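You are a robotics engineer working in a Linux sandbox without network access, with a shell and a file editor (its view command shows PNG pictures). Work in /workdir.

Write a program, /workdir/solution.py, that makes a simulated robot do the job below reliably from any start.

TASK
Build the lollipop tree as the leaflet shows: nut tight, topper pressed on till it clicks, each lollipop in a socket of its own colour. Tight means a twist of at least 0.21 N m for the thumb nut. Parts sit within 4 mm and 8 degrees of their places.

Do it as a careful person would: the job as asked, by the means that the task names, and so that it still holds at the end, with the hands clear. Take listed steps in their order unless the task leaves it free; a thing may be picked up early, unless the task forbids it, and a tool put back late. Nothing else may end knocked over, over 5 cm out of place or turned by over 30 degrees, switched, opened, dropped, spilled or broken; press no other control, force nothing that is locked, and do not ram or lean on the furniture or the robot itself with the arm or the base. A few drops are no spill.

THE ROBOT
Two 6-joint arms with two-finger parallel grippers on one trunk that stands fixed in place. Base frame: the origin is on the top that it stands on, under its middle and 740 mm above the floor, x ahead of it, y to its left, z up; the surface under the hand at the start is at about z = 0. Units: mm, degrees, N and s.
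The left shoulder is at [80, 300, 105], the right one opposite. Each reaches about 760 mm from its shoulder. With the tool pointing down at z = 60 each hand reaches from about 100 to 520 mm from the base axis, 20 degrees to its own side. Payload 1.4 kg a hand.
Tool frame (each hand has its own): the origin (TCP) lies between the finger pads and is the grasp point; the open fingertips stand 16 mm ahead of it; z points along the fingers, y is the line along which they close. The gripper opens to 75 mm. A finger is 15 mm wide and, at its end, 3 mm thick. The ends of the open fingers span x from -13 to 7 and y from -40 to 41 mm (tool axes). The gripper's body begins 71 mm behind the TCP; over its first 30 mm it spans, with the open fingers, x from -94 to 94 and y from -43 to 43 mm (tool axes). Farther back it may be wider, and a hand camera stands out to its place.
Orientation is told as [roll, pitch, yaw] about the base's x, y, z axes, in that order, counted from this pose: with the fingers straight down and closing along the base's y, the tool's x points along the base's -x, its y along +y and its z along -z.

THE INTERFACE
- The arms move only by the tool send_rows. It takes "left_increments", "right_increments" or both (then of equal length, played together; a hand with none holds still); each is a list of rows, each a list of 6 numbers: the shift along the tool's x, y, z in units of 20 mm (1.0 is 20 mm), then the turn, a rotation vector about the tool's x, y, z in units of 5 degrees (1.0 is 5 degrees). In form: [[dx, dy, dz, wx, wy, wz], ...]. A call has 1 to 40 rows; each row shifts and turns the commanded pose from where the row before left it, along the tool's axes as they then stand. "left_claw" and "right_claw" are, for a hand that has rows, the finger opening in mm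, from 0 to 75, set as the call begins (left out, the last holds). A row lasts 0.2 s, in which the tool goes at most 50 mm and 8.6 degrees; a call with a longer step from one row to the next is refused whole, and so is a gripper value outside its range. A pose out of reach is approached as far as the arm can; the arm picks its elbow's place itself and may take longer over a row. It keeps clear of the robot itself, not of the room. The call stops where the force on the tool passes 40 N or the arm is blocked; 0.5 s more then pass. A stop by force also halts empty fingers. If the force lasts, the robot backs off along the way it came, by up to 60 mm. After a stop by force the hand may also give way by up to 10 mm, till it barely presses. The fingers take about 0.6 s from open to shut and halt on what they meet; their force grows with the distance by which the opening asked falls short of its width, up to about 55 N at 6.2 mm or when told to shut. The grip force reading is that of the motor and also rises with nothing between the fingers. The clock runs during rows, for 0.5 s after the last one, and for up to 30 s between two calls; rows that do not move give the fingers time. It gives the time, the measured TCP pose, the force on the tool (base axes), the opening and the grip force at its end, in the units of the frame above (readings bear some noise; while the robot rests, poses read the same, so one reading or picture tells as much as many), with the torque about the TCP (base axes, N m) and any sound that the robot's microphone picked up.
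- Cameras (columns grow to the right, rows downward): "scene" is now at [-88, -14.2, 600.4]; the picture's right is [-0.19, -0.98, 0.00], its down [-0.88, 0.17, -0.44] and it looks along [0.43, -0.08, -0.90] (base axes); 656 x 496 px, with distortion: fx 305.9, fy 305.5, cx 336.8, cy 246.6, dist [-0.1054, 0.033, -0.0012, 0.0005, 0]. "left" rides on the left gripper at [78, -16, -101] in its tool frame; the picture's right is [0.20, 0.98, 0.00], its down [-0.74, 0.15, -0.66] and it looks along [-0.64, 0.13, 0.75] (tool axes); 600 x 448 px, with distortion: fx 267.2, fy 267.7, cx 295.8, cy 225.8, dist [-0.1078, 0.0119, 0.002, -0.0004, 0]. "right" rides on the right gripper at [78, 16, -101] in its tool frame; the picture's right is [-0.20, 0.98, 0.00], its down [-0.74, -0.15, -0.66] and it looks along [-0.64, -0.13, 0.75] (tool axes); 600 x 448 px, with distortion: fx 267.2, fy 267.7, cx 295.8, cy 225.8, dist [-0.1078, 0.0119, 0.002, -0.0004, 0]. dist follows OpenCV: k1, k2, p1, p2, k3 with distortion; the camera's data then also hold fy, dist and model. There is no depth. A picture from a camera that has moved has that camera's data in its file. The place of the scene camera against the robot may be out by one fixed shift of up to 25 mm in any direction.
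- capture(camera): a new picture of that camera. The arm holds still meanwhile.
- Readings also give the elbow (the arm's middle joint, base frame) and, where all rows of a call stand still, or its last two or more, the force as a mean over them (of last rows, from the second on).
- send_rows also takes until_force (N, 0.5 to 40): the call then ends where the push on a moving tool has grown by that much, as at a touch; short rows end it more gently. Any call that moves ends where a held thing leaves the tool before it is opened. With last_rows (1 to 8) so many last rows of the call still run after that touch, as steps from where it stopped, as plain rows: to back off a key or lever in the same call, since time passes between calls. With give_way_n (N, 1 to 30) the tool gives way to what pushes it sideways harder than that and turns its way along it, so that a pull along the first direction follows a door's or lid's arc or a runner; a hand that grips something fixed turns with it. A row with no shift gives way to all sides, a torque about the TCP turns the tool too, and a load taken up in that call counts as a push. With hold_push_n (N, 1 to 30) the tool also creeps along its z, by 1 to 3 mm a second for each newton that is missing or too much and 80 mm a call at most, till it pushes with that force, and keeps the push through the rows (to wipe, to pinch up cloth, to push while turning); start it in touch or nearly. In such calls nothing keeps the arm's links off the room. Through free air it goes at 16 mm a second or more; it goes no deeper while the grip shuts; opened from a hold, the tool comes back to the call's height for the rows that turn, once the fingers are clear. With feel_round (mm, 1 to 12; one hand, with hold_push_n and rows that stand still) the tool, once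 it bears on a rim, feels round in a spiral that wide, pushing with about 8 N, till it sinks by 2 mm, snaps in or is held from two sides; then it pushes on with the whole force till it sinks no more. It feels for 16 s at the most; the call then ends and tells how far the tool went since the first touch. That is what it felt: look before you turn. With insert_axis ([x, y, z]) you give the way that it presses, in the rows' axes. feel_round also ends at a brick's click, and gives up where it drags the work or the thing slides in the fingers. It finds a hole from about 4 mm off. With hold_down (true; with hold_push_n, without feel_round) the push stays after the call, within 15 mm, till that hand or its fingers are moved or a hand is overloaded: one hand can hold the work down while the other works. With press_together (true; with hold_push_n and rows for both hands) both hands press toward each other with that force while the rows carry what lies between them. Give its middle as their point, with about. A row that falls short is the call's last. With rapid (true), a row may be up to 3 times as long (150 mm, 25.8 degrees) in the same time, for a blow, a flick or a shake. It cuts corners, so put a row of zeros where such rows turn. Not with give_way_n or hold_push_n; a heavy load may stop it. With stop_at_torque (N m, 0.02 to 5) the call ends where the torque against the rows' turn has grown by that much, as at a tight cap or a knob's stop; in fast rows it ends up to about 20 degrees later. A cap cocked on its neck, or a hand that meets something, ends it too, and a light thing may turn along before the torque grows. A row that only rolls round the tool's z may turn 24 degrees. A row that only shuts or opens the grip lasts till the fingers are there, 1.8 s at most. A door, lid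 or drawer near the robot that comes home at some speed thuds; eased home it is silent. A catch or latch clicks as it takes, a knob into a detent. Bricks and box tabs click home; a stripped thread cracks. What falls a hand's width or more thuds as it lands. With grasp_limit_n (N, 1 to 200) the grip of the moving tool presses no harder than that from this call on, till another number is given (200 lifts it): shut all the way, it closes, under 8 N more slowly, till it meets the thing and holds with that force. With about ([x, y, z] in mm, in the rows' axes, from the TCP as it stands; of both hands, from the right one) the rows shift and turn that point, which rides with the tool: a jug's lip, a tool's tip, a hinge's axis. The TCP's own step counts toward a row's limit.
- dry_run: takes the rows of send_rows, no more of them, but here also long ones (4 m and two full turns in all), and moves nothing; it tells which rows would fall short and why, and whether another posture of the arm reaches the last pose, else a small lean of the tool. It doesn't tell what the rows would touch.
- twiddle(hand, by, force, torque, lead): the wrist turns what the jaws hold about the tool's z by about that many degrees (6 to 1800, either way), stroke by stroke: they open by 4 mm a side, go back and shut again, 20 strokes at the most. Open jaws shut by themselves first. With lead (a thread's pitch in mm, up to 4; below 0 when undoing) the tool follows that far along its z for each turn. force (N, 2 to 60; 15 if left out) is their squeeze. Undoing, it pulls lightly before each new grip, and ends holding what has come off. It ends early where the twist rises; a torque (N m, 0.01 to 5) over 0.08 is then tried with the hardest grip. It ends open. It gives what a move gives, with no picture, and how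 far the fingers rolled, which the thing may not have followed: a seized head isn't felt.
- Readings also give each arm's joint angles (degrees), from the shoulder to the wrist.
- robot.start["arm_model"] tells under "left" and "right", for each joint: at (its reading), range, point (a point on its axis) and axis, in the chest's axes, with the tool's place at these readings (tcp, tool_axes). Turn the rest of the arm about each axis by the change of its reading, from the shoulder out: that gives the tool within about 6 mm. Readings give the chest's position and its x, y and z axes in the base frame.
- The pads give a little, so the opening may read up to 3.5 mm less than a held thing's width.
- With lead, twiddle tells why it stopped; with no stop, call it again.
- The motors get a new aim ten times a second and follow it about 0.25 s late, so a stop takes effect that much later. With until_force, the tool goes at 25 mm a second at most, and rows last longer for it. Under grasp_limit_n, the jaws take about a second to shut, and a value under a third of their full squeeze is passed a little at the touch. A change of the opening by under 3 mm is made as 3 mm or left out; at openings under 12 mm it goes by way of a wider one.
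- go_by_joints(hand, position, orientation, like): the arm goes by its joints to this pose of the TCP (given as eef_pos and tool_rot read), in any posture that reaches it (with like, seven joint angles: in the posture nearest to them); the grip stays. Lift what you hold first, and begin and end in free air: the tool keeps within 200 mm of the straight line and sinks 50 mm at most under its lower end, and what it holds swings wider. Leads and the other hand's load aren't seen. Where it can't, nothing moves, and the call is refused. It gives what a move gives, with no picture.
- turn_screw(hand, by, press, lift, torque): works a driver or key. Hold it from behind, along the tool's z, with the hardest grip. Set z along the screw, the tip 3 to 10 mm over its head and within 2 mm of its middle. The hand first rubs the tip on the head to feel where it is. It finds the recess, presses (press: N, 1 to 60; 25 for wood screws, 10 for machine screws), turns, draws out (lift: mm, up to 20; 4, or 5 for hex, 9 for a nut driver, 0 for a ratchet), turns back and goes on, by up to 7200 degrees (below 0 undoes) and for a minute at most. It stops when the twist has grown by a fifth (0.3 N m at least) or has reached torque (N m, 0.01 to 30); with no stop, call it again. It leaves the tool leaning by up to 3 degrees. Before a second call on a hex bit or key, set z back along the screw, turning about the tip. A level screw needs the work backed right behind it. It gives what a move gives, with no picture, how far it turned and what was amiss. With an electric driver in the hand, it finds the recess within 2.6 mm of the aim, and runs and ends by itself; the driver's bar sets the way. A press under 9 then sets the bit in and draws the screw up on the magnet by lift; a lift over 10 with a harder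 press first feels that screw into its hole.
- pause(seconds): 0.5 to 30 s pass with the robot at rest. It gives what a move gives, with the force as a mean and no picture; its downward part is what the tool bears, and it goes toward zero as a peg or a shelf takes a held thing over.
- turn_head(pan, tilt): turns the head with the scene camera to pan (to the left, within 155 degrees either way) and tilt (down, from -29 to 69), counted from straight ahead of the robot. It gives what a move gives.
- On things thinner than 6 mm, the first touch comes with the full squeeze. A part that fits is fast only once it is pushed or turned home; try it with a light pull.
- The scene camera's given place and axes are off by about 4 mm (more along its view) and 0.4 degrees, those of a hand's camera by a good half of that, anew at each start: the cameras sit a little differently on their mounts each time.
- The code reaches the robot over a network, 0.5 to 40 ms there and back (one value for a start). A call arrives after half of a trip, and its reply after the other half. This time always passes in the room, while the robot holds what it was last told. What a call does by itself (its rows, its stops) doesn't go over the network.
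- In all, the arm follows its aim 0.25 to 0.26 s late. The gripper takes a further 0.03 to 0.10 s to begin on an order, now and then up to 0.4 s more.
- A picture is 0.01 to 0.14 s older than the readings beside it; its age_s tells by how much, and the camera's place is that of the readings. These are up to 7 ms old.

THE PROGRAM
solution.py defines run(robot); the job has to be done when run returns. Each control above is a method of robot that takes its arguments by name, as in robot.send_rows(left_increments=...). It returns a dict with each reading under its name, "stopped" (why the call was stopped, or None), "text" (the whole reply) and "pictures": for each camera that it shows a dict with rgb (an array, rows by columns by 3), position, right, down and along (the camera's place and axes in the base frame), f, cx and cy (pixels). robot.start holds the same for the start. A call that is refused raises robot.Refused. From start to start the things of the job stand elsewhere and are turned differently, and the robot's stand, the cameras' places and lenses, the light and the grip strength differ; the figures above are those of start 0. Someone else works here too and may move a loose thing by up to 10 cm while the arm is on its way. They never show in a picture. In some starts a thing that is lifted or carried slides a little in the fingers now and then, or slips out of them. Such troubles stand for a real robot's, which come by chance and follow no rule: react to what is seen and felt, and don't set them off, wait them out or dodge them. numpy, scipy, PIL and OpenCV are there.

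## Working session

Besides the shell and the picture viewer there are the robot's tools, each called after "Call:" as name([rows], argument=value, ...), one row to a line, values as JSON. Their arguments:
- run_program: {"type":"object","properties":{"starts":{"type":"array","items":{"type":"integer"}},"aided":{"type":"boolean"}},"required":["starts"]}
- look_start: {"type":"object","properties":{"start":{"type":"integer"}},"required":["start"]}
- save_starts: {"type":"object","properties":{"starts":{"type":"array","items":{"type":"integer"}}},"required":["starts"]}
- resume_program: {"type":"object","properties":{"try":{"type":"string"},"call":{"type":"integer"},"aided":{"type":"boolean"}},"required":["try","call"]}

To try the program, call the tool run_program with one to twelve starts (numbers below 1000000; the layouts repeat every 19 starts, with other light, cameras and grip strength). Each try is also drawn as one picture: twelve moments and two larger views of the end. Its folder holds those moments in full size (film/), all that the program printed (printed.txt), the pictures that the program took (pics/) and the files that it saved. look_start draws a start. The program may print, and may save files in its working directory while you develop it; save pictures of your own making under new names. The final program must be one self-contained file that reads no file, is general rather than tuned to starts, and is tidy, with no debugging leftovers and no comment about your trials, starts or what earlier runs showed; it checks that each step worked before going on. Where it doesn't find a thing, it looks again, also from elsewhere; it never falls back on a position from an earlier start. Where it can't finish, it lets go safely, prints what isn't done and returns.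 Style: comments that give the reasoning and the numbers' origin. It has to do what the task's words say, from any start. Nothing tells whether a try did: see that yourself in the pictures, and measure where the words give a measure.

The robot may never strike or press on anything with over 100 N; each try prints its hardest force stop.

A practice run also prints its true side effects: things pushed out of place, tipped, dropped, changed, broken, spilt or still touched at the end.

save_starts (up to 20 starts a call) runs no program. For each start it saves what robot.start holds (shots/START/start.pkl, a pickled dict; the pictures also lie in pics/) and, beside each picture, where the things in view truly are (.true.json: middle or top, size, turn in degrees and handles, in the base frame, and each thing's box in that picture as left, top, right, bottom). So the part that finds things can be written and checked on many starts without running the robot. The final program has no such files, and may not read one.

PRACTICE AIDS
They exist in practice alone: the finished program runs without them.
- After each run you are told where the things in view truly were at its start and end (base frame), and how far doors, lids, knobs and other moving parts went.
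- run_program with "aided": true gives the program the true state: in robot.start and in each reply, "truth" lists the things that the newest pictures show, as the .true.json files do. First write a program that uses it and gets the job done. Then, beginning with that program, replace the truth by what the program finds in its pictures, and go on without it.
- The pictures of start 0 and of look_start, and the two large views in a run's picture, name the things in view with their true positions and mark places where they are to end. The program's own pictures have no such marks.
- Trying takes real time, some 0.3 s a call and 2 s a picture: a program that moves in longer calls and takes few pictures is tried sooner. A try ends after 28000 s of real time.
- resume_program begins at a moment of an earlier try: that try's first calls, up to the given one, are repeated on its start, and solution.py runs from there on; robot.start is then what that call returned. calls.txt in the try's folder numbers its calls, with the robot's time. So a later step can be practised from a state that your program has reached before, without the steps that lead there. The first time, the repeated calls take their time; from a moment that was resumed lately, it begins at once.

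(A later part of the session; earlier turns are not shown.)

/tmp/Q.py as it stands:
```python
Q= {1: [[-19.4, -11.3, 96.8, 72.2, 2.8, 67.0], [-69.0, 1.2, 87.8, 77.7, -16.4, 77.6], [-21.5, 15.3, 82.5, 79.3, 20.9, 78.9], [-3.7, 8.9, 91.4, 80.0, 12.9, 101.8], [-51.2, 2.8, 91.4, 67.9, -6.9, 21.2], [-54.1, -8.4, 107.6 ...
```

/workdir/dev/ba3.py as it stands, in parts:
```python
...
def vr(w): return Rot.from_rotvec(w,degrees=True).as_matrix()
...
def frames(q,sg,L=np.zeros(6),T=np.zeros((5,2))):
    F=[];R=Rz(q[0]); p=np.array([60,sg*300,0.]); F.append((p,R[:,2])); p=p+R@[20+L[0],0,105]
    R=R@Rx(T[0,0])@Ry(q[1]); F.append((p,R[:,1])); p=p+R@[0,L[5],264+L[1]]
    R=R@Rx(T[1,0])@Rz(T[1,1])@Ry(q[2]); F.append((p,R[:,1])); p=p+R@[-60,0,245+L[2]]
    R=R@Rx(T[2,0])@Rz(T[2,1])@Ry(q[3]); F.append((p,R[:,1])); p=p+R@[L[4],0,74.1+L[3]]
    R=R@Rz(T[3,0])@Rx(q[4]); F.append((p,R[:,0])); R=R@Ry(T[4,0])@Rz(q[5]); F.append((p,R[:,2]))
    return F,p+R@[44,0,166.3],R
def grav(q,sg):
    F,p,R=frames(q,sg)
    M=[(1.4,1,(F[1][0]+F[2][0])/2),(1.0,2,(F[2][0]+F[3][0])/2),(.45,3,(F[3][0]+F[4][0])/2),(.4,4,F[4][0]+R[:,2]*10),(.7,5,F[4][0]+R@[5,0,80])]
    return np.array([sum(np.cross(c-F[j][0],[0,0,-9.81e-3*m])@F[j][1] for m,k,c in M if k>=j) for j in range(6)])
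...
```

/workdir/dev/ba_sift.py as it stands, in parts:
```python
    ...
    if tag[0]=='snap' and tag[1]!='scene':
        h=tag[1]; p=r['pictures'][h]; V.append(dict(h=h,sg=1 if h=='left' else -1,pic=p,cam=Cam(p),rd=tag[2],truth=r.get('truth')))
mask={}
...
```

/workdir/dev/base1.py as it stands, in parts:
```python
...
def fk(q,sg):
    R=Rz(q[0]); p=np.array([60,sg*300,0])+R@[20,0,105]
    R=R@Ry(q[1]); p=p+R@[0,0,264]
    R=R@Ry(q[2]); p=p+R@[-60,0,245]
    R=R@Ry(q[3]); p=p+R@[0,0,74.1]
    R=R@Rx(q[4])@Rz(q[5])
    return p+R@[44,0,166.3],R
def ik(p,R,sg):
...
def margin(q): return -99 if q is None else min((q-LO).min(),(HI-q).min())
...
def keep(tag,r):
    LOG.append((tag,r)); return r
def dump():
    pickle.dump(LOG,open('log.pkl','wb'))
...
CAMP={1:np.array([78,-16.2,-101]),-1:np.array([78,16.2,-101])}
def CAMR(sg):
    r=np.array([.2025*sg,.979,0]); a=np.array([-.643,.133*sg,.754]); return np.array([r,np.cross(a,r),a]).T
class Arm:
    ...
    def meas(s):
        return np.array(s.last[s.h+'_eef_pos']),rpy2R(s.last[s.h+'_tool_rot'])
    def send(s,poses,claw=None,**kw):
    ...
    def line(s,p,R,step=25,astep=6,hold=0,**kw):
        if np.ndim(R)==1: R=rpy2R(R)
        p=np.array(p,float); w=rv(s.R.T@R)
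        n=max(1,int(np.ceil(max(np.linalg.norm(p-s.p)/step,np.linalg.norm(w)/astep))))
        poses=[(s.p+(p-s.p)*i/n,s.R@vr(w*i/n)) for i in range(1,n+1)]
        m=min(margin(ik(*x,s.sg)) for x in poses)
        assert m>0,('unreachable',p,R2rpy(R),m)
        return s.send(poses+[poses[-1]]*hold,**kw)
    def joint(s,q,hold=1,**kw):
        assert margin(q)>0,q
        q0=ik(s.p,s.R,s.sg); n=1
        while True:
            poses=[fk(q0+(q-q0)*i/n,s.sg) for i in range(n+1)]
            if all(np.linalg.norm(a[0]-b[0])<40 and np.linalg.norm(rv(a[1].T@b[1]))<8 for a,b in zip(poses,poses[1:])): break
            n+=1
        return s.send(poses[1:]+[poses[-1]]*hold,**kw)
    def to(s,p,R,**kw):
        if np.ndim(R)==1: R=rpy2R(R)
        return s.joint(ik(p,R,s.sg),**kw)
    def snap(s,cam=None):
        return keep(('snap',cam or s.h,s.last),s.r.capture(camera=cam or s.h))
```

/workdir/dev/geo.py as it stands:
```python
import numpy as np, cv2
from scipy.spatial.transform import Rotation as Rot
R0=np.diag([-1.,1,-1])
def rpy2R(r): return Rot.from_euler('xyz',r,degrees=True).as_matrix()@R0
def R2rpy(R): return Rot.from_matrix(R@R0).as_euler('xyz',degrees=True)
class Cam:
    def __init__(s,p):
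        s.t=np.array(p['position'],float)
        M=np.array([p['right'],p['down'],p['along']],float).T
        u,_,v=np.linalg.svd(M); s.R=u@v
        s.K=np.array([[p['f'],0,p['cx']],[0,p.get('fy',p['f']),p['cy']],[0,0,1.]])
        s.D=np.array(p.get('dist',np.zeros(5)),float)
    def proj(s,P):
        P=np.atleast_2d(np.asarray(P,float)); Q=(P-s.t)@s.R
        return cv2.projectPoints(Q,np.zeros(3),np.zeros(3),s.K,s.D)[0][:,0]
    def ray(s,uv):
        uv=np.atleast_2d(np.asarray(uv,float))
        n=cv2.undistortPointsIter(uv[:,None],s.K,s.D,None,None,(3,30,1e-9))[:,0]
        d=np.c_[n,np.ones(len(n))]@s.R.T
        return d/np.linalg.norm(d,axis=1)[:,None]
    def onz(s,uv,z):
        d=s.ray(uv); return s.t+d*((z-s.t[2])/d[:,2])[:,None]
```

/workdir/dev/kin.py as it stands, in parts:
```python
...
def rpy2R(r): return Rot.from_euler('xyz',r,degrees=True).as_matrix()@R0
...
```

```bash
cd /workdir; cat > /tmp/plan.py <<'EOF'
import sys; sys.path.insert(0,'dev')
from base1 import *
from ba3 import frames
rng=np.random.default_rng(2)
pts=np.array([[0,40,16],[0,-40,16],[-94,50,-71],[-94,-50,-71],[94,40,-85],[94,-40,-85],[0,60,-71],[0,-60,-71],[-80,0,-170],[-40,0,-120],[-44,0,-170],[0,0,-30]])
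def P_(q,sg):
    F,p,R=frames(q,sg); return np.vstack([p+pts@R.T,[F[2][0]*t+F[3][0]*(1-t) for t in (0,.3,.6,1)]])
def safe(q,sg,qo):
    if margin(q)<3: return False
    P=P_(q,sg)
    if P[:,2].min()<160 or P[:,1].max()>520: return False
    if ((P[:,0]>495+.3*P[:,2])).any(): return False
    if np.hypot(P[:12,0]-60,P[:12,1]-300*sg).min()<150 or np.hypot(P[:,0]+30,P[:,1]).min()<130: return False
    return np.linalg.norm(P[:,None]-P_(qo,-sg)[None],axis=2).min()>85
# layout 3: base y=25, wall at 645
homeL=np.array([0,0,70,70,0,0.]); homeR=homeL.copy()
out=[]
for d in ([0,1,0],[0,-1,0],[1,0,0],[-1,0,0],[0,0,1],[0,1,.6],[0,-1,.6],[.7,.7,.3],[-.7,.7,.3],[-.7,0,.7],[.7,0,.7]):
    d=np.array(d,float); d/=np.linalg.norm(d); best=None
    for k in range(40000):
        qL=np.array([rng.uniform(-70,0),rng.uniform(-30,50),rng.uniform(30,130),rng.uniform(-40,85),rng.uniform(-80,80),rng.uniform(-115,115)])
        p,R=fk(qL,1)
        if not(150<p[0]<480 and abs(p[1])<200 and 170<p[2]<450): continue
        tgt=p+R@[-5,0,-45]; c=tgt+R@d*215; ax=-R@d
        if ax[2]>0.1: continue
        a0=CAMR(-1)@np.array([0,-.33,1]); a0/=np.linalg.norm(a0)
        RR=vr(ax*rng.uniform(0,360))@Rot.align_vectors([ax],[a0])[0].as_matrix()
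        qR=ik(c-RR@CAMP[-1],RR,-1)
        if qR is None or not safe(qR,-1,qL) or not safe(qL,1,qR): continue
        if all(safe(homeL+(qL-homeL)*t,1,homeR) and safe(homeR+(qR-homeR)*t,-1,qL) for t in np.linspace(0,1,12)):
            best=(qL.round(1).tolist(),qR.round(1).tolist()); break
    print('#',d,best is not None)
    if best: out.append(best)
print('QQ=',out)
EOF
python3 /tmp/plan.py > /tmp/QQ.py; grep '#' /tmp/QQ.py; cat dev/base1.py /tmp/QQ.py /tmp/Q.py > solution.py; cat >> solution.py <<'EOF'
def run(robot):
    keep(('start',),robot.start)
    L=Arm(robot,'left'); R=Arm(robot,'right')
    home=np.array([0,0,70,70,0,0.])
    try:
        R.joint(home); L.joint(home)
        for qL,qR in QQ:
            L.joint(np.array(qL)); R.joint(np.array(qR)); R.snap(); R.joint(home); L.joint(home)
        print('small steps')
        R.to([400,-200,200],[0,-30,20])
        for k in range(3): R.send([(R.p,R.R)])
        R.last=robot.pause(seconds=3); print(R.meas()[0]-R.p)
        for ax in np.eye(3):
            for st in (1,1,1,1,1,-1,-1,-1,-1,-1,3,-3):
                R.line(R.p+ax*st,R.R)
        print('claw')
        for c in (60,45,30,20,10,0,75):
            R.send([(R.p,R.R)]*2,claw=c); R.snap()
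        R.joint(home)
        for q in Q[-1][:14]:
            R.joint(np.array(q)); R.snap()
        R.joint(home)
        for q in Q[1][:13]:
            L.joint(np.array(q)); L.snap()
    finally:
        dump()
EOF
```

```text
# [0. 1. 0.] False
# [ 0. -1.  0.] False
# [1. 0. 0.] False
# [-1.  0.  0.] False
# [0. 0. 1.] False
# [0.   0.86 0.51] False
# [ 0.   -0.86  0.51] False
# [0.68 0.68 0.29] False
# [-0.68  0.68  0.29] False
# [-0.71  0.    0.71] False
# [0.71 0.   0.71] False
```

Call:
run_program(starts=[3])

```text
start 3: the program ran to its end; ended at 117 s after 113 calls; force stops 0; side effects: none; picture: runs/004_start3/film.png
truly, at the start (base frame, mm): short sleeve middle [441.0, 7.0, 11.0], turned 8.0 degrees; long sleeve middle [417.0, 288.0, 23.0], turned -114.0 degrees; large tier middle [292.0, 247.0, 15.0], turned -87.0 degrees; small tier middle [357.0, -130.0, 15.0], turned -166.0 degrees; red lollipop middle [482.0, 401.0, 9.0], turned -67.0 degrees; yellow lollipop middle [162.0, -224.0, 9.0], turned -96.0 degrees; red lollipop middle [215.0, -324.0, 8.0], turned -9.0 degrees; yellow lollipop middle [91.0, 151.0, 9.0], turned 30.0 degrees; red lollipop middle [135.0, -73.0, 9.0], turned -138.0 degrees; yellow lollipop middle [296.0, -261.0, 8.0], turned -101.0 degrees; red lollipop middle [407.0, 520.0, 9.0], turned -78.0 degrees; yellow lollipop middle [448.0, 170.0, 9.0], turned 91.0 degrees; green lollipop middle [236.0, -233.0, 8.0], turned 96.0 degrees; orange lollipop middle [491.0, -271.0, 9.0], turned 71.0 degrees; green lollipop middle [477.0, 258.0, 9.0], turned -12.0 degrees; purple lollipop middle [457.0, -427.0, 9.0], turned 151.0 degrees
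truly, at the end (base frame, mm): short sleeve middle [441.0, 7.0, 11.0], turned 8.0 degrees; long sleeve middle [417.0, 288.0, 23.0], turned -114.0 degrees; large tier middle [292.0, 247.0, 15.0], turned -87.0 degrees; small tier middle [357.0, -130.0, 15.0], turned -166.0 degrees; yellow lollipop middle [162.0, -224.0, 9.0], turned -96.0 degrees; red lollipop middle [215.0, -324.0, 8.0], turned -9.0 degrees; yellow lollipop middle [91.0, 151.0, 9.0], turned 30.0 degrees; red lollipop middle [135.0, -73.0, 9.0], turned -138.0 degrees; yellow lollipop middle [296.0, -261.0, 8.0], turned -101.0 degrees; red lollipop middle [407.0, 520.0, 9.0], turned -78.0 degrees; yellow lollipop middle [448.0, 170.0, 9.0], turned 91.0 degrees; green lollipop middle [236.0, -233.0, 8.0], turned 96.0 degrees; purple lollipop middle [228.0, 443.0, 8.0], turned 134.0 degrees; orange lollipop middle [491.0, -271.0, 9.0], turned 71.0 degrees; green lollipop middle [477.0, 258.0, 9.0], turned -12.0 degrees; purple lollipop middle [457.0, -427.0, 9.0], turned 151.0 degrees
[0.7 2.7 0.1] [ 0.   0.4 -0.7] F [1.3, 0.1, 0.4] op 74.5 0.1 None t 68.6 []
right cmd [264.6 -40.8 193. ] [14.9 -8.8 25.6] err [-0.3 -0.   1. ] [ 0.   0.1 -0.2] F [-1.5, -2.6, -3.1] op 74.5 0.1 None t 71.3 []
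right cmd [ 278.1 -161.4  170.1] [  2.2 -14.5 -14.5] err [0.1 1.2 0.3] [-0.2  0.4  0.2] F [0.9, 0.6, 0.9] op 74.5 0.1 None t 73.3 []
right cmd [277.2   2.4 184.8] [-1.880e+01 -1.000e-01  1.074e+02] err [-0.2  0.5 -1.7] [ 0.2  0.1 -0.5] F [0.5, 0.6, 0.4] op 74.5 0.1 None t 77.2 []
right cmd [ 349.3 -407.4  165.3] [-18.8   4.3  70.5] err [1.1 1.5 0. ] [-0.2  0.4  0.1] F [1.0, 0.1, 0.1] op 74.5 0.0 None t 80.5 []
right cmd [ 410.5 -300.   296.7] [  0. -40.   0.] err [-0.7 -1.6  0.5] [-0.3 -0.  -0.1] F [-1.0, 0.3, 0.1] op 74.5 0.1 None t 83.3 []
left cmd [338.4 236.2 212.3] [ 19.7 -10.9 -88.9] err [2.6 1.4 2.1] [-0.1 -0.2  0.2] F [2.0, 0.7, 1.2] op 75.1 0.0 None t 86.2 []
left cmd [253.8  41.1 215.5] [  16.9   12.6 -142.8] err [ 0.3  0.3 -1.3] [-0.4  0.   0.2] F [0.5, 0.4, -0.8] op 75.1 0.0 None t 88.5 []
left cmd [373.5 156.1 140.9] [  -1.2  -21.1 -100.7] err [ 1.3  0.6 -0.5] [ 0.3 -0.1  0.2] F [-0.5, -0.1, 0.7] op 75.1 0.0 None t 90.9 []
left cmd [380.  284.2 135.2] [   2.4  -12.7 -105.7] err [-2.7 -0.9 -1. ] [-0.4  0.3 -0. ] F [1.1, -0.3, 0.4] op 75.1 0.0 None t 92.4 []
left cmd [285.6  76.5 172.2] [ 13.  -14.2 -72.9] err [ 2.4 -2.2 -1.3] [ 0.1  0.4 -0.3] F [-0.5, -0.2, 0.9] op 75.1 0.0 None t 94.6 []
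left cmd [284.  166.4 174.7] [  -5.7   21.7 -157.5] err [ 1.1 -0.8  0. ] [-0.1  0.1  0.1] F [1.1, -1.3, 0.3] op 75.1 0.1 None t 97.7 []
left cmd [348.8 372.7 141.7] [ 17.6 -11.9 -59.7] err [-1.7 -0.4  1.3] [0.5 0.3 0. ] F [1.0, -0.2, 0.5] op 75.1 0.0 None t 101.3 []
left cmd [385.1  35.1 140.2] [ -9.   -8.5 -32.8] err [-0.8  1.7 -1. ] [ 0.2 -0.3 -0.4] F [-4.4, 2.8, -1.8] op 75.1 0.1 None t 104.0 []
left cmd [264.8 469.  151.8] [  9.8 -29.8 -26.6] err [-0.   0.8  0.1] [0.2 0.2 0.4] F [1.2, 0.9, 0.5] op 75.1 0.1 None t 108.0 []
left cmd [404.  179.3 158.7] [   7.8  -11.5 -113. ] err [-1.6 -2.6  1.4] [-0.3 -0.1  0.1] F [0.7, -0.6, -0.1] op 75.1 0.0 None t 111.1 []
left cmd [313.6 192.9 127.4] [   2.9  -30.2 -114.2] err [-1.8 -2.2 -0.2] [ 0.3 -0.   0.1] F [0.5, -1.3, 0.5] op 75.1 0.2 None t 112.5 []
left cmd [291.6  56.3 197.7] [ 17.5 -15.4 -81.1] err [ 1.4 -2.4  1.7] [0.1 0.1 0.1] F [-0.6, 1.0, -1.6] op 75.1 0.1 None t 114.6 []
left cmd [311.3 272.2 166.3] [ 18.1 -26.9 -84. ] err [ 3.2 -0.2 -1. ] [0.1 0.  0. ] F [0.8, -0.4, -0.6] op 75.1 0.0 None t 116.7 []
```

```bash
cd /workdir; cut -c1-160 runs/004_start3/printed.txt | sed -n 3,52p | awk '{$1="";print}' | sed 's/\[ 0. -30. 20.\]//'; cat > /tmp/k.py <<'EOF'
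import sys; sys.path.insert(0,'dev')
from kin import *
import pickle
np.set_printoptions(linewidth=200,suppress=True,precision=2)
for run in ('003_start0','003_start19','004_start3'):
  for h,sg in (('left',1),('right',-1)):
    E=[];D=[];prev=None
    for tag,r in pickle.load(open(f'runs/{run}/log.pkl','rb')):
        if tag[0]=='go' and tag[1]==h:
            if r['stopped']: break
            qc=ik(tag[2],tag[3],sg); qm=ik(r[h+'_eef_pos'],rpy2R(r[h+'_tool_rot']),sg)
            if prev is not None and np.abs(qc-prev).max()>5 and np.abs(qm-qc).max()<2: E.append(qm-qc); D.append(np.sign(qc-prev))
            prev=qc
    E=np.array(E);D=np.array(D); print(run,h,'mean',E.mean(0),'std',E.std(0),'lag',(E*D).mean(0))
EOF
python3 /tmp/k.py
```

```text
 steps
 cmd [ 400. -200. 200.]  err [-0.5 -0.1 1.5] [-0.1 0.1 -0.3] F [0.1, -0.3, 1.7] op 75.1 0.2 None t 5.4 []
 cmd [ 400. -200. 200.]  err [-0.5 0. 1.4] [-0.1 0.1 -0.3] F [-0.1, 0.4, 0.8] op 75.1 0.1 None t 6.1 []
 cmd [ 400. -200. 200.]  err [-0.5 0. 1.4] [-0.1 0.1 -0.3] F [-0.2, 0.3, 0.2] op 75.1 0.0 None t 6.8 []
 cmd [ 400. -200. 200.]  err [-0.5 0. 1.4] [-0.1 0.1 -0.3] F [0.7, 0.7, 1.5] op 75.1 0.0 None t 7.5 []
 0. 1.3]
 cmd [ 401. -200. 200.]  err [-1.5 0.2 1. ] [-0.1 0.2 -0.3] F [-0.5, -0.6, -0.2] op 75.1 0.1 None t 11.8 []
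 cmd [ 402. -200. 200.]  err [-1.1 -0.8 0.7] [-0.1 0.2 -0.3] F [-3.3, -0.3, -2.2] op 75.1 0.1 None t 12.5 []
 cmd [ 403. -200. 200.]  err [-1. -0.1 0.5] [-0.2 0.1 -0.4] F [-1.1, -0.2, -1.4] op 75.1 0.0 None t 13.2 []
 cmd [ 404. -200. 200.]  err [ 0.1 -0.7 0.4] [-0.2 0.1 -0.3] F [1.7, 0.5, 1.1] op 75.1 0.0 None t 13.9 []
 cmd [ 405. -200. 200.]  err [-0.4 0.9 0. ] [-0.2 0.1 -0.2] F [1.1, -0.5, 0.7] op 75.1 0.1 None t 14.7 []
 cmd [ 404. -200. 200.]  err [ 0.6 -0.1 0. ] [-0.3 0.2 -0.2] F [0.5, 0.8, 0.8] op 75.1 0.1 None t 15.4 []
 cmd [ 403. -200. 200.]  err [ 1.4 -0.4 -0.6] [-0.3 0.2 -0.3] F [3.1, 1.3, 2.2] op 75.1 0.0 None t 16.2 []
 cmd [ 402. -200. 200.]  err [ 0.7 0.5 -1. ] [-0.4 0.3 -0. ] F [3.4, -1.0, 1.6] op 75.1 0.1 None t 16.9 []
 cmd [ 401. -200. 200.]  err [ 2. -0.2 -1. ] [-0.3 0.3 -0.2] F [0.7, 0.0, 0.4] op 75.1 0.1 None t 17.6 []
 cmd [ 400. -200. 200.]  err [ 1.6 -0.8 -0.8] [-0.3 0.3 -0.2] F [0.5, 0.5, 1.4] op 75.1 0.0 None t 18.3 []
 cmd [ 403. -200. 200.]  err [-1.2 -1.2 -0.9] [-0.3 0.3 -0.2] F [-0.7, -0.4, -1.6] op 75.1 0.1 None t 19.1 []
 cmd [ 400. -200. 200.]  err [ 1.5 -0.6 -0.5] [-0.3 0.2 -0.1] F [1.0, 0.2, 0.3] op 75.1 0.0 None t 19.8 []
 cmd [ 400. -199. 200.]  err [ 1.2 -1. -0.4] [-0.3 0.2 -0.1] F [0.1, 0.3, 0.6] op 75.1 0.1 None t 20.5 []
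 cmd [ 400. -198. 200.]  err [ 1.3 -1.9 -0.5] [-0.3 0.2 0. ] F [0.9, 0.0, -0.4] op 75.1 0.0 None t 21.2 []
 cmd [ 400. -197. 200.]  err [ 1.1 -1.3 -0.6] [-0.2 0.3 -0. ] F [0.8, -0.8, 0.2] op 75.1 0.1 None t 21.9 []
 cmd [ 400. -196. 200.]  err [ 0.4 -0.1 -0.5] [-0.1 0.3 0. ] F [-0.3, 0.3, -0.9] op 75.1 0.0 None t 22.6 []
 cmd [ 400. -195. 200.]  err [ 0.4 -0.5 -0.4] [-0.1 0.3 0. ] F [0.9, -0.6, 1.1] op 75.1 0.1 None t 23.4 []
 cmd [ 400. -196. 200.]  err [-0.2 0.2 -1.2] [-0.1 0.4 0. ] F [-2.3, -1.3, -2.3] op 75.1 0.0 None t 24.2 []
 cmd [ 400. -197. 200.]  err [ 0. 0.3 -1.1] [-0.1 0.4 -0.1] F [0.5, -0.6, -0.2] op 75.1 0.2 None t 24.9 []
 cmd [ 400. -198. 200.]  err [ 0.1 0.8 -1.1] [-0.1 0.4 -0.1] F [0.4, 0.4, -0.1] op 75.1 0.1 None t 25.6 []
 cmd [ 400. -199. 200.]  err [ 0.4 1. -1. ] [-0.1 0.4 -0.1] F [1.1, 1.2, -0.2] op 75.1 0.0 None t 26.3 []
 cmd [ 400. -200. 200.]  err [ 0.5 1.5 -1. ] [-0.1 0.4 -0.1] F [0.4, 0.6, 1.0] op 75.1 0.1 None t 27.1 []
 cmd [ 400. -197. 200.]  err [ 0.1 0.4 -1.4] [-0.2 0.3 0.1] F [-2.9, -1.4, -1.6] op 75.1 0.1 None t 27.8 []
 cmd [ 400. -200. 200.]  err [ 0.9 0.3 -0.8] [-0.2 0.3 -0. ] F [0.6, 0.4, 0.3] op 75.1 0.0 None t 28.5 []
 cmd [ 400. -200. 201.]  err [ 0.7 0.4 -1.7] [-0.2 0.3 -0. ] F [-0.8, -0.2, -0.9] op 75.1 0.0 None t 29.2 []
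 cmd [ 400. -200. 202.]  err [ 0.6 0.4 -1.8] [-0.2 0.3 -0. ] F [-0.5, -0.4, -0.6] op 75.1 0.1 None t 29.9 []
 cmd [ 400. -200. 203.]  err [ 0.6 0.8 -1.8] [-0.2 0.3 0.1] F [-1.3, -0.7, -2.6] op 75.1 0.1 None t 30.7 []
 cmd [ 400. -200. 204.]  err [ 0.4 0.5 -2.5] [-0.2 0.3 -0. ] F [-0.1, -0.7, -0.8] op 75.1 0.1 None t 31.4 []
 cmd [ 400. -200. 205.]  err [ 0.4 0.5 -1.9] [-0.2 0.3 -0. ] F [-0.7, 0.3, -1.6] op 75.1 0.0 None t 32.1 []
 cmd [ 400. -200. 204.]  err [ 0.3 0.6 -0.8] [-0.1 0.2 -0. ] F [0.9, 0.3, 0.4] op 75.1 0.1 None t 32.8 []
 cmd [ 400. -200. 203.]  err [0.6 0.6 0.2] [-0.2 0.1 -0.1] F [0.6, -0.2, -0.1] op 75.1 0.0 None t 33.5 []
 cmd [ 400. -200. 202.]  err [ 0.7 -0.4 0.1] [-0.3 0.2 -0.1] F [0.1, 0.0, 0.0] op 75.1 0.2 None t 34.2 []
 cmd [ 400. -200. 201.]  err [ 0. -0.3 -0.4] [-0.3 0.3 -0.1] F [0.9, 0.6, 1.4] op 75.1 0.0 None t 35.0 []
 cmd [ 400. -200. 200.]  err [ 0.3 -0.1 -0.2] [-0.3 0.3 -0.1] F [1.0, 0.5, 0.5] op 75.1 0.1 None t 35.7 []
 cmd [ 400. -200. 203.]  err [ 0.1 -0.3 -1.9] [-0.3 0.3 -0.1] F [-0.2, 0.0, -0.5] op 75.1 0.0 None t 36.4 []
 cmd [ 400. -200. 200.]  err [ 0.6 -0.3 -1.3] [-0.3 0.3 -0.1] F [1.5, 0.2, 0.3] op 75.1 0.0 None t 37.1 []

 cmd [ 400. -200. 200.]  err [ 0.5 -0.5 -1.3] [-0.2 0.1 -0.1] F [1.4, -0.9, 0.2] op 60.0 0.0 None t 38.2 []
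 cmd [ 400. -200. 200.]  err [-0.2 -0.3 -1.6] [-0.3 0.3 -0.1] F [-0.8, 0.3, -0.3] op 44.9 0.0 None t 39.4 []
 cmd [ 400. -200. 200.]  err [-0.6 -1. -0.9] [-0.1 0.2 -0.1] F [0.0, 0.4, 0.4] op 29.9 0.0 None t 40.5 []
 cmd [ 400. -200. 200.]  err [-0.5 -1. -0.9] [-0.1 0.2 -0.1] F [-1.0, 0.2, -1.0] op 20.0 0.1 None t 41.7 []
 cmd [ 400. -200. 200.]  err [-0.5 -1. -0.9] [-0.1 0.2 -0.1] F [-1.0, 0.1, -0.5] op 9.9 0.1 None t 42.8 []
 cmd [ 400. -200. 200.]  err [-0.5 -1. -0.9] [-0.1 0.2 -0.1] F [-1.0, 0.4, -0.4] op 0.0 38.6 None t 44.3 []
 cmd [ 400. -200. 200.]  err [-0.5 -1. -0.8] [-0.1 0.2 -0.1] F [-0.5, -0.2, -1.0] op 74.5 0.1 None t 45.7 []
003_start0 left mean [-0.11  0.09 -0.13  0.05  0.01 -0.02] std [0.21 0.34 0.45 0.31 0.23 0.28] lag [-0.09 -0.23 -0.23 -0.02 -0.17 -0.15]
003_start0 right mean [-0.06 -0.25  0.46 -0.11 -0.19 -0.13] std [0.17 0.27 0.32 0.23 0.18 0.27] lag [-0.01 -0.14 -0.13 -0.04 -0.14 -0.14]
003_start19 left mean [-0.14  0.07 -0.15  0.05 -0.04 -0.17] std [0.17 0.26 0.35 0.23 0.23 0.24] lag [-0.07 -0.11 -0.09 -0.1  -0.19 -0.12]
003_start19 right mean [-0.3   0.17  0.03  0.09 -0.28 -0.36] std [0.2  0.29 0.29 0.23 0.29 0.22] lag [-0.11 -0.09 -0.18 -0.12 -0.22 -0.13]
004_start3 left mean [-0.07  0.09 -0.06 -0.09 -0.07 -0.12] std [0.3  0.5  0.68 0.4  0.31 0.38] lag [-0.15 -0.14 -0.09 -0.2  -0.25 -0.2 ]
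004_start3 right mean [ 0.1   0.15 -0.18  0.1   0.11  0.12] std [0.32 0.31 0.53 0.42 0.16 0.4 ] lag [-0.17 -0.23 -0.35 -0.19 -0.07 -0.22]
```

```bash
cd /workdir; sed -i 's/R@d\*215/R@d*250/; s/\[0,-.33,1\]/[0,-.42,1]/; s/min()>85/min()>60/; s/range(40000)/range(60000)/' /tmp/plan.py; time python3 /tmp/plan.py > /tmp/QQ.py; grep '#' /tmp/QQ.py
```

```text
# [0. 1. 0.] True
# [ 0. -1.  0.] True
# [1. 0. 0.] True
# [-1.  0.  0.] True
# [0. 0. 1.] True
# [0.   0.86 0.51] True
# [ 0.   -0.86  0.51] True
# [0.68 0.68 0.29] True
# [-0.68  0.68  0.29] True
# [-0.71  0.    0.71] True
# [0.71 0.   0.71] True
real	0m2.586s
user	0m2.715s
sys	0m0.052s
```

```bash
cd /workdir; cat dev/base1.py /tmp/QQ.py /tmp/Q.py > solution.py; cat >> solution.py <<'EOF'
def run(robot):
    keep(('start',),robot.start)
    L=Arm(robot,'left'); R=Arm(robot,'right')
    home=np.array([0,0,70,70,0,0.])
    try:
        R.joint(home); L.joint(home)
        for qL,qR in QQ:
            L.joint(np.array(qL),claw=40); R.joint(np.array(qR)); R.snap(); R.joint(home); L.joint(home)
    finally:
        dump()
EOF
```

```text
(no output)
```

Call:
run_program(starts=[3], aided=true)

```text
start 3: the program ran to its end; ended at 165 s after 57 calls; force stops 0; side effects: none; picture: runs/005_start3/film.png
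truly, at the start (base frame, mm): short sleeve middle [441.0, 7.0, 11.0], turned 8.0 degrees; long sleeve middle [417.0, 288.0, 23.0], turned -114.0 degrees; large tier middle [292.0, 247.0, 15.0], turned -87.0 degrees; small tier middle [357.0, -130.0, 15.0], turned -166.0 degrees; red lollipop middle [482.0, 401.0, 9.0], turned -67.0 degrees; yellow lollipop middle [162.0, -224.0, 9.0], turned -96.0 degrees; red lollipop middle [215.0, -324.0, 8.0], turned -9.0 degrees; yellow lollipop middle [91.0, 151.0, 9.0], turned 30.0 degrees; red lollipop middle [135.0, -73.0, 9.0], turned -138.0 degrees; yellow lollipop middle [296.0, -261.0, 8.0], turned -101.0 degrees; red lollipop middle [407.0, 520.0, 9.0], turned -78.0 degrees; yellow lollipop middle [448.0, 170.0, 9.0], turned 91.0 degrees; green lollipop middle [236.0, -233.0, 8.0], turned 96.0 degrees; orange lollipop middle [491.0, -271.0, 9.0], turned 71.0 degrees; green lollipop middle [477.0, 258.0, 9.0], turned -12.0 degrees; purple lollipop middle [457.0, -427.0, 9.0], turned 151.0 degrees
truly, at the end (base frame, mm): short sleeve middle [441.0, 7.0, 11.0], turned 8.0 degrees; long sleeve middle [417.0, 288.0, 23.0], turned -114.0 degrees; large tier middle [292.0, 247.0, 15.0], turned -87.0 degrees; small tier middle [357.0, -130.0, 15.0], turned -166.0 degrees; red lollipop middle [482.0, 401.0, 9.0], turned -67.0 degrees; yellow lollipop middle [162.0, -224.0, 9.0], turned -96.0 degrees; red lollipop middle [215.0, -324.0, 8.0], turned -9.0 degrees; yellow lollipop middle [91.0, 151.0, 9.0], turned 30.0 degrees; red lollipop middle [135.0, -73.0, 9.0], turned -138.0 degrees; yellow lollipop middle [296.0, -261.0, 8.0], turned -101.0 degrees; red lollipop middle [407.0, 520.0, 9.0], turned -78.0 degrees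; yellow lollipop middle [448.0, 170.0, 9.0], turned 91.0 degrees; green lollipop middle [236.0, -233.0, 8.0], turned 96.0 degrees; purple lollipop middle [228.0, 443.0, 8.0], turned 134.0 degrees; orange lollipop middle [491.0, -271.0, 9.0], turned 71.0 degrees; green lollipop middle [477.0, 258.0, 9.0], turned -12.0 degrees
r [-1.5  2.4 -2.8] [-0.2  0.3 -0.2] F [0.4, -1.0, -0.6] op 75.1 0.0 None t 100.2 []
right cmd [ 410.5 -300.   296.7] [  0. -40.   0.] err [ 0.7 -1.9 -0.7] [-0.2 -0.4  0.2] F [-0.9, 0.4, -1.2] op 75.1 0.0 None t 104.8 []
left cmd [410.5 300.  296.7] [  0. -40.   0.] err [-0.2 -1.4  2.4] [-0.2 -0.1 -0.4] F [1.7, 0.3, 2.2] op 40.0 0.0 None t 107.5 []
left cmd [345.5 -88.1 279.3] [ 44.   76.  104.7] err [1.2 1.3 0.3] [ 0.2 -0.3 -0. ] F [0.8, 1.0, 0.8] op 40.0 0.0 None t 112.4 []
right cmd [ 283.1 -103.9  374.2] [ 47.1   5.5 -62.6] err [2.1 0.3 0.8] [-0.1 -0.1 -0. ] F [1.0, -0.5, 0.0] op 75.1 0.1 None t 115.3 []
right cmd [ 410.5 -300.   296.7] [  0. -40.   0.] err [-2.7 -0.4 -0.1] [0.2 0.  0.2] F [-0.8, 0.5, -0.2] op 75.1 0.0 None t 118.0 []
left cmd [410.5 300.  296.7] [  0. -40.   0.] err [ 1.8 -1.1 -2. ] [-0.1  0.2 -0.1] F [-1.8, 0.0, -4.1] op 40.0 0.1 None t 122.9 []
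left cmd [268.1  53.1 287.5] [  30.2    4.  -149.5] err [ 1.  -2.3  1.8] [-0.2  0.2  0.1] F [1.2, -0.4, 0.3] op 40.0 0.0 None t 127.5 []
right cmd [259.8 -64.5 352. ] [ 76.2 -37.4  12.4] err [ 3.4 -0.5  0.5] [-0.1 -0.1 -0.7] F [-0.6, 0.3, -1.1] op 75.1 0.0 None t 130.4 []
right cmd [ 410.5 -300.   296.7] [  0. -40.   0.] err [ 0.7 -0.4  0.5] [-0.   0.   0.1] F [-0.8, 0.2, -2.1] op 75.1 0.1 None t 133.3 []
left cmd [410.5 300.  296.7] [  0. -40.   0.] err [-2.   0.7  0.1] [ 0.2  0.1 -0.1] F [-0.7, -0.8, -0.5] op 40.0 0.0 None t 137.9 []
left cmd [310.8  51.  215.5] [  12.6  -39.5 -121.8] err [3.6 2.6 0.4] [-0.  -0.   0.3] F [3.2, -0.3, 2.1] op 40.0 0.0 None t 141.8 []
right cmd [304.1 -59.1 253.2] [ 89.8 -27.4  -5.1] err [ 3.2 -0.9 -1.8] [-0.4  0.3 -0.6] F [1.4, 0.0, 0.1] op 75.1 0.1 None t 145.3 []
right cmd [ 410.5 -300.   296.7] [  0. -40.   0.] err [-2.2  1.5  1.4] [ 0.1 -0.1  0.4] F [-0.7, 0.1, -1.8] op 75.1 0.1 None t 148.8 []
left cmd [410.5 300.  296.7] [  0. -40.   0.] err [-0.3 -0.6 -0.9] [ 0.   0.5 -0.2] F [-0.1, 0.3, 0.3] op 40.0 0.0 None t 152.8 []
left cmd [ 377.4 -107.2  245.9] [-43.4  58.4  19.6] err [-2.6  0.7  1.6] [ 0.4 -0.3 -0.2] F [3.5, -0.8, 1.8] op 40.0 0.1 None t 156.7 []
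right cmd [ 354.  -183.5  317. ] [ 62.3 -23.4  -8.8] err [-0.4 -0.8  1.1] [-0.3 -0.3 -0.1] F [-0.2, 1.1, -0.3] op 75.1 0.0 None t 159.0 []
right cmd [ 410.5 -300.   296.7] [  0. -40.   0.] err [-0.7 -0.2 -0. ] [ 0.2 -0.  -0.3] F [0.0, -0.9, 1.2] op 75.1 0.1 None t 161.4 []
left cmd [410.5 300.  296.7] [  0. -40.   0.] err [-0.  -0.8 -1.8] [-0.3  0.2 -0.2] F [-0.8, 0.3, -0.4] op 40.0 0.0 None t 165.3 []
```

```bash
cd /workdir; cat > /tmp/k.py <<'EOF'
import sys; sys.path.insert(0,'dev')
from kin import *
from geo import Cam
import pickle,cv2
from ba3 import grav
OFF={1:np.array([-.03,-.02,-.45,1.05,-1.69,-.16]),-1:np.array([.88,-.14,-.45,.78,1.75,1.97])}
G=np.array([0,.04,.08,.18,.2,0]);B=np.array([0,0,0,.13,.13,.08])
def true(rd,h):
    sg=1 if h=='left' else -1
    p,R=np.array(rd[h+'_eef_pos']),rpy2R(rd[h+'_tool_rot']); q=ik(p,R,sg); g=grav(q,sg)
    return (p,R),fk(q+OFF[sg]+G*g+B*np.tanh(g/.03),sg)
out=[];S=[]
for tag,r in pickle.load(open('runs/005_start3/log.pkl','rb')):
    if tag[0]!='snap': continue
    pic=r['pictures']['right']; c=Cam(pic); (p,R),(pt,Rt)=true(tag[2],'right')
    c.t=pt+Rt@np.array([78,16.2,-101]); c.R=Rt@R.T@c.R
    _,(pl,Rl)=true(tag[2],'left')
    d=Rl.T@(c.t-pl-Rl@[-5,0,-45]); d/=np.linalg.norm(d)
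    # rectify onto a plane through the tool facing the camera
    k=np.abs(d).argmax(); ax=[i for i in range(3) if i!=k]
    u=np.arange(-130,130,.5); v=np.arange(-220,40,.5) if k!=2 else u
    P=np.zeros((len(v),len(u),3)); P[...,ax[0]]=u[None]; P[...,ax[1]]=v[:,None]
    if k==2: P[...,2]=-71
    if k==0: P[...,0]=0 if d[0]>0 else -44
    uv=c.proj(pl+P.reshape(-1,3)@Rl.T).reshape(len(v),len(u),2).astype(np.float32)
    im=cv2.remap(pic['rgb'],uv[...,0],uv[...,1],cv2.INTER_CUBIC); im=(255*(im/255.)**.55).astype(np.uint8)
    for a in range(-120,130,20):
        im[::6,int((a+130)*2)]=(0,255,255); cv2.putText(im,str(a),(int((a+130)*2)-10,10),0,.33,(255,255,0))
    for a in range(-200 if k!=2 else -120,40 if k!=2 else 130,20):
        im[int((a-v[0])*2),::6]=(0,255,255); cv2.putText(im,str(a),(0,int((a-v[0])*2)),0,.33,(255,255,0))
    cv2.putText(im,f'from {d.round(2)} cols {"xyz"[ax[0]]} rows {"xyz"[ax[1]]}',(60,30),0,.5,(255,0,0)); out.append(im)
    S.append((pic['rgb'],c,pl,Rl))
pickle.dump(S,open('/tmp/grip.pkl','wb'))
out.append(out[0]*0)
cv2.imwrite('/tmp/a.png',np.vstack([np.hstack(out[k:k+3]) for k in (0,3)])[...,::-1])
cv2.imwrite('/tmp/b.png',np.vstack([np.hstack(out[k:k+3]) for k in (6,9)])[...,::-1])
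EOF
python3 /tmp/k.py
```

```text
(no output)
```

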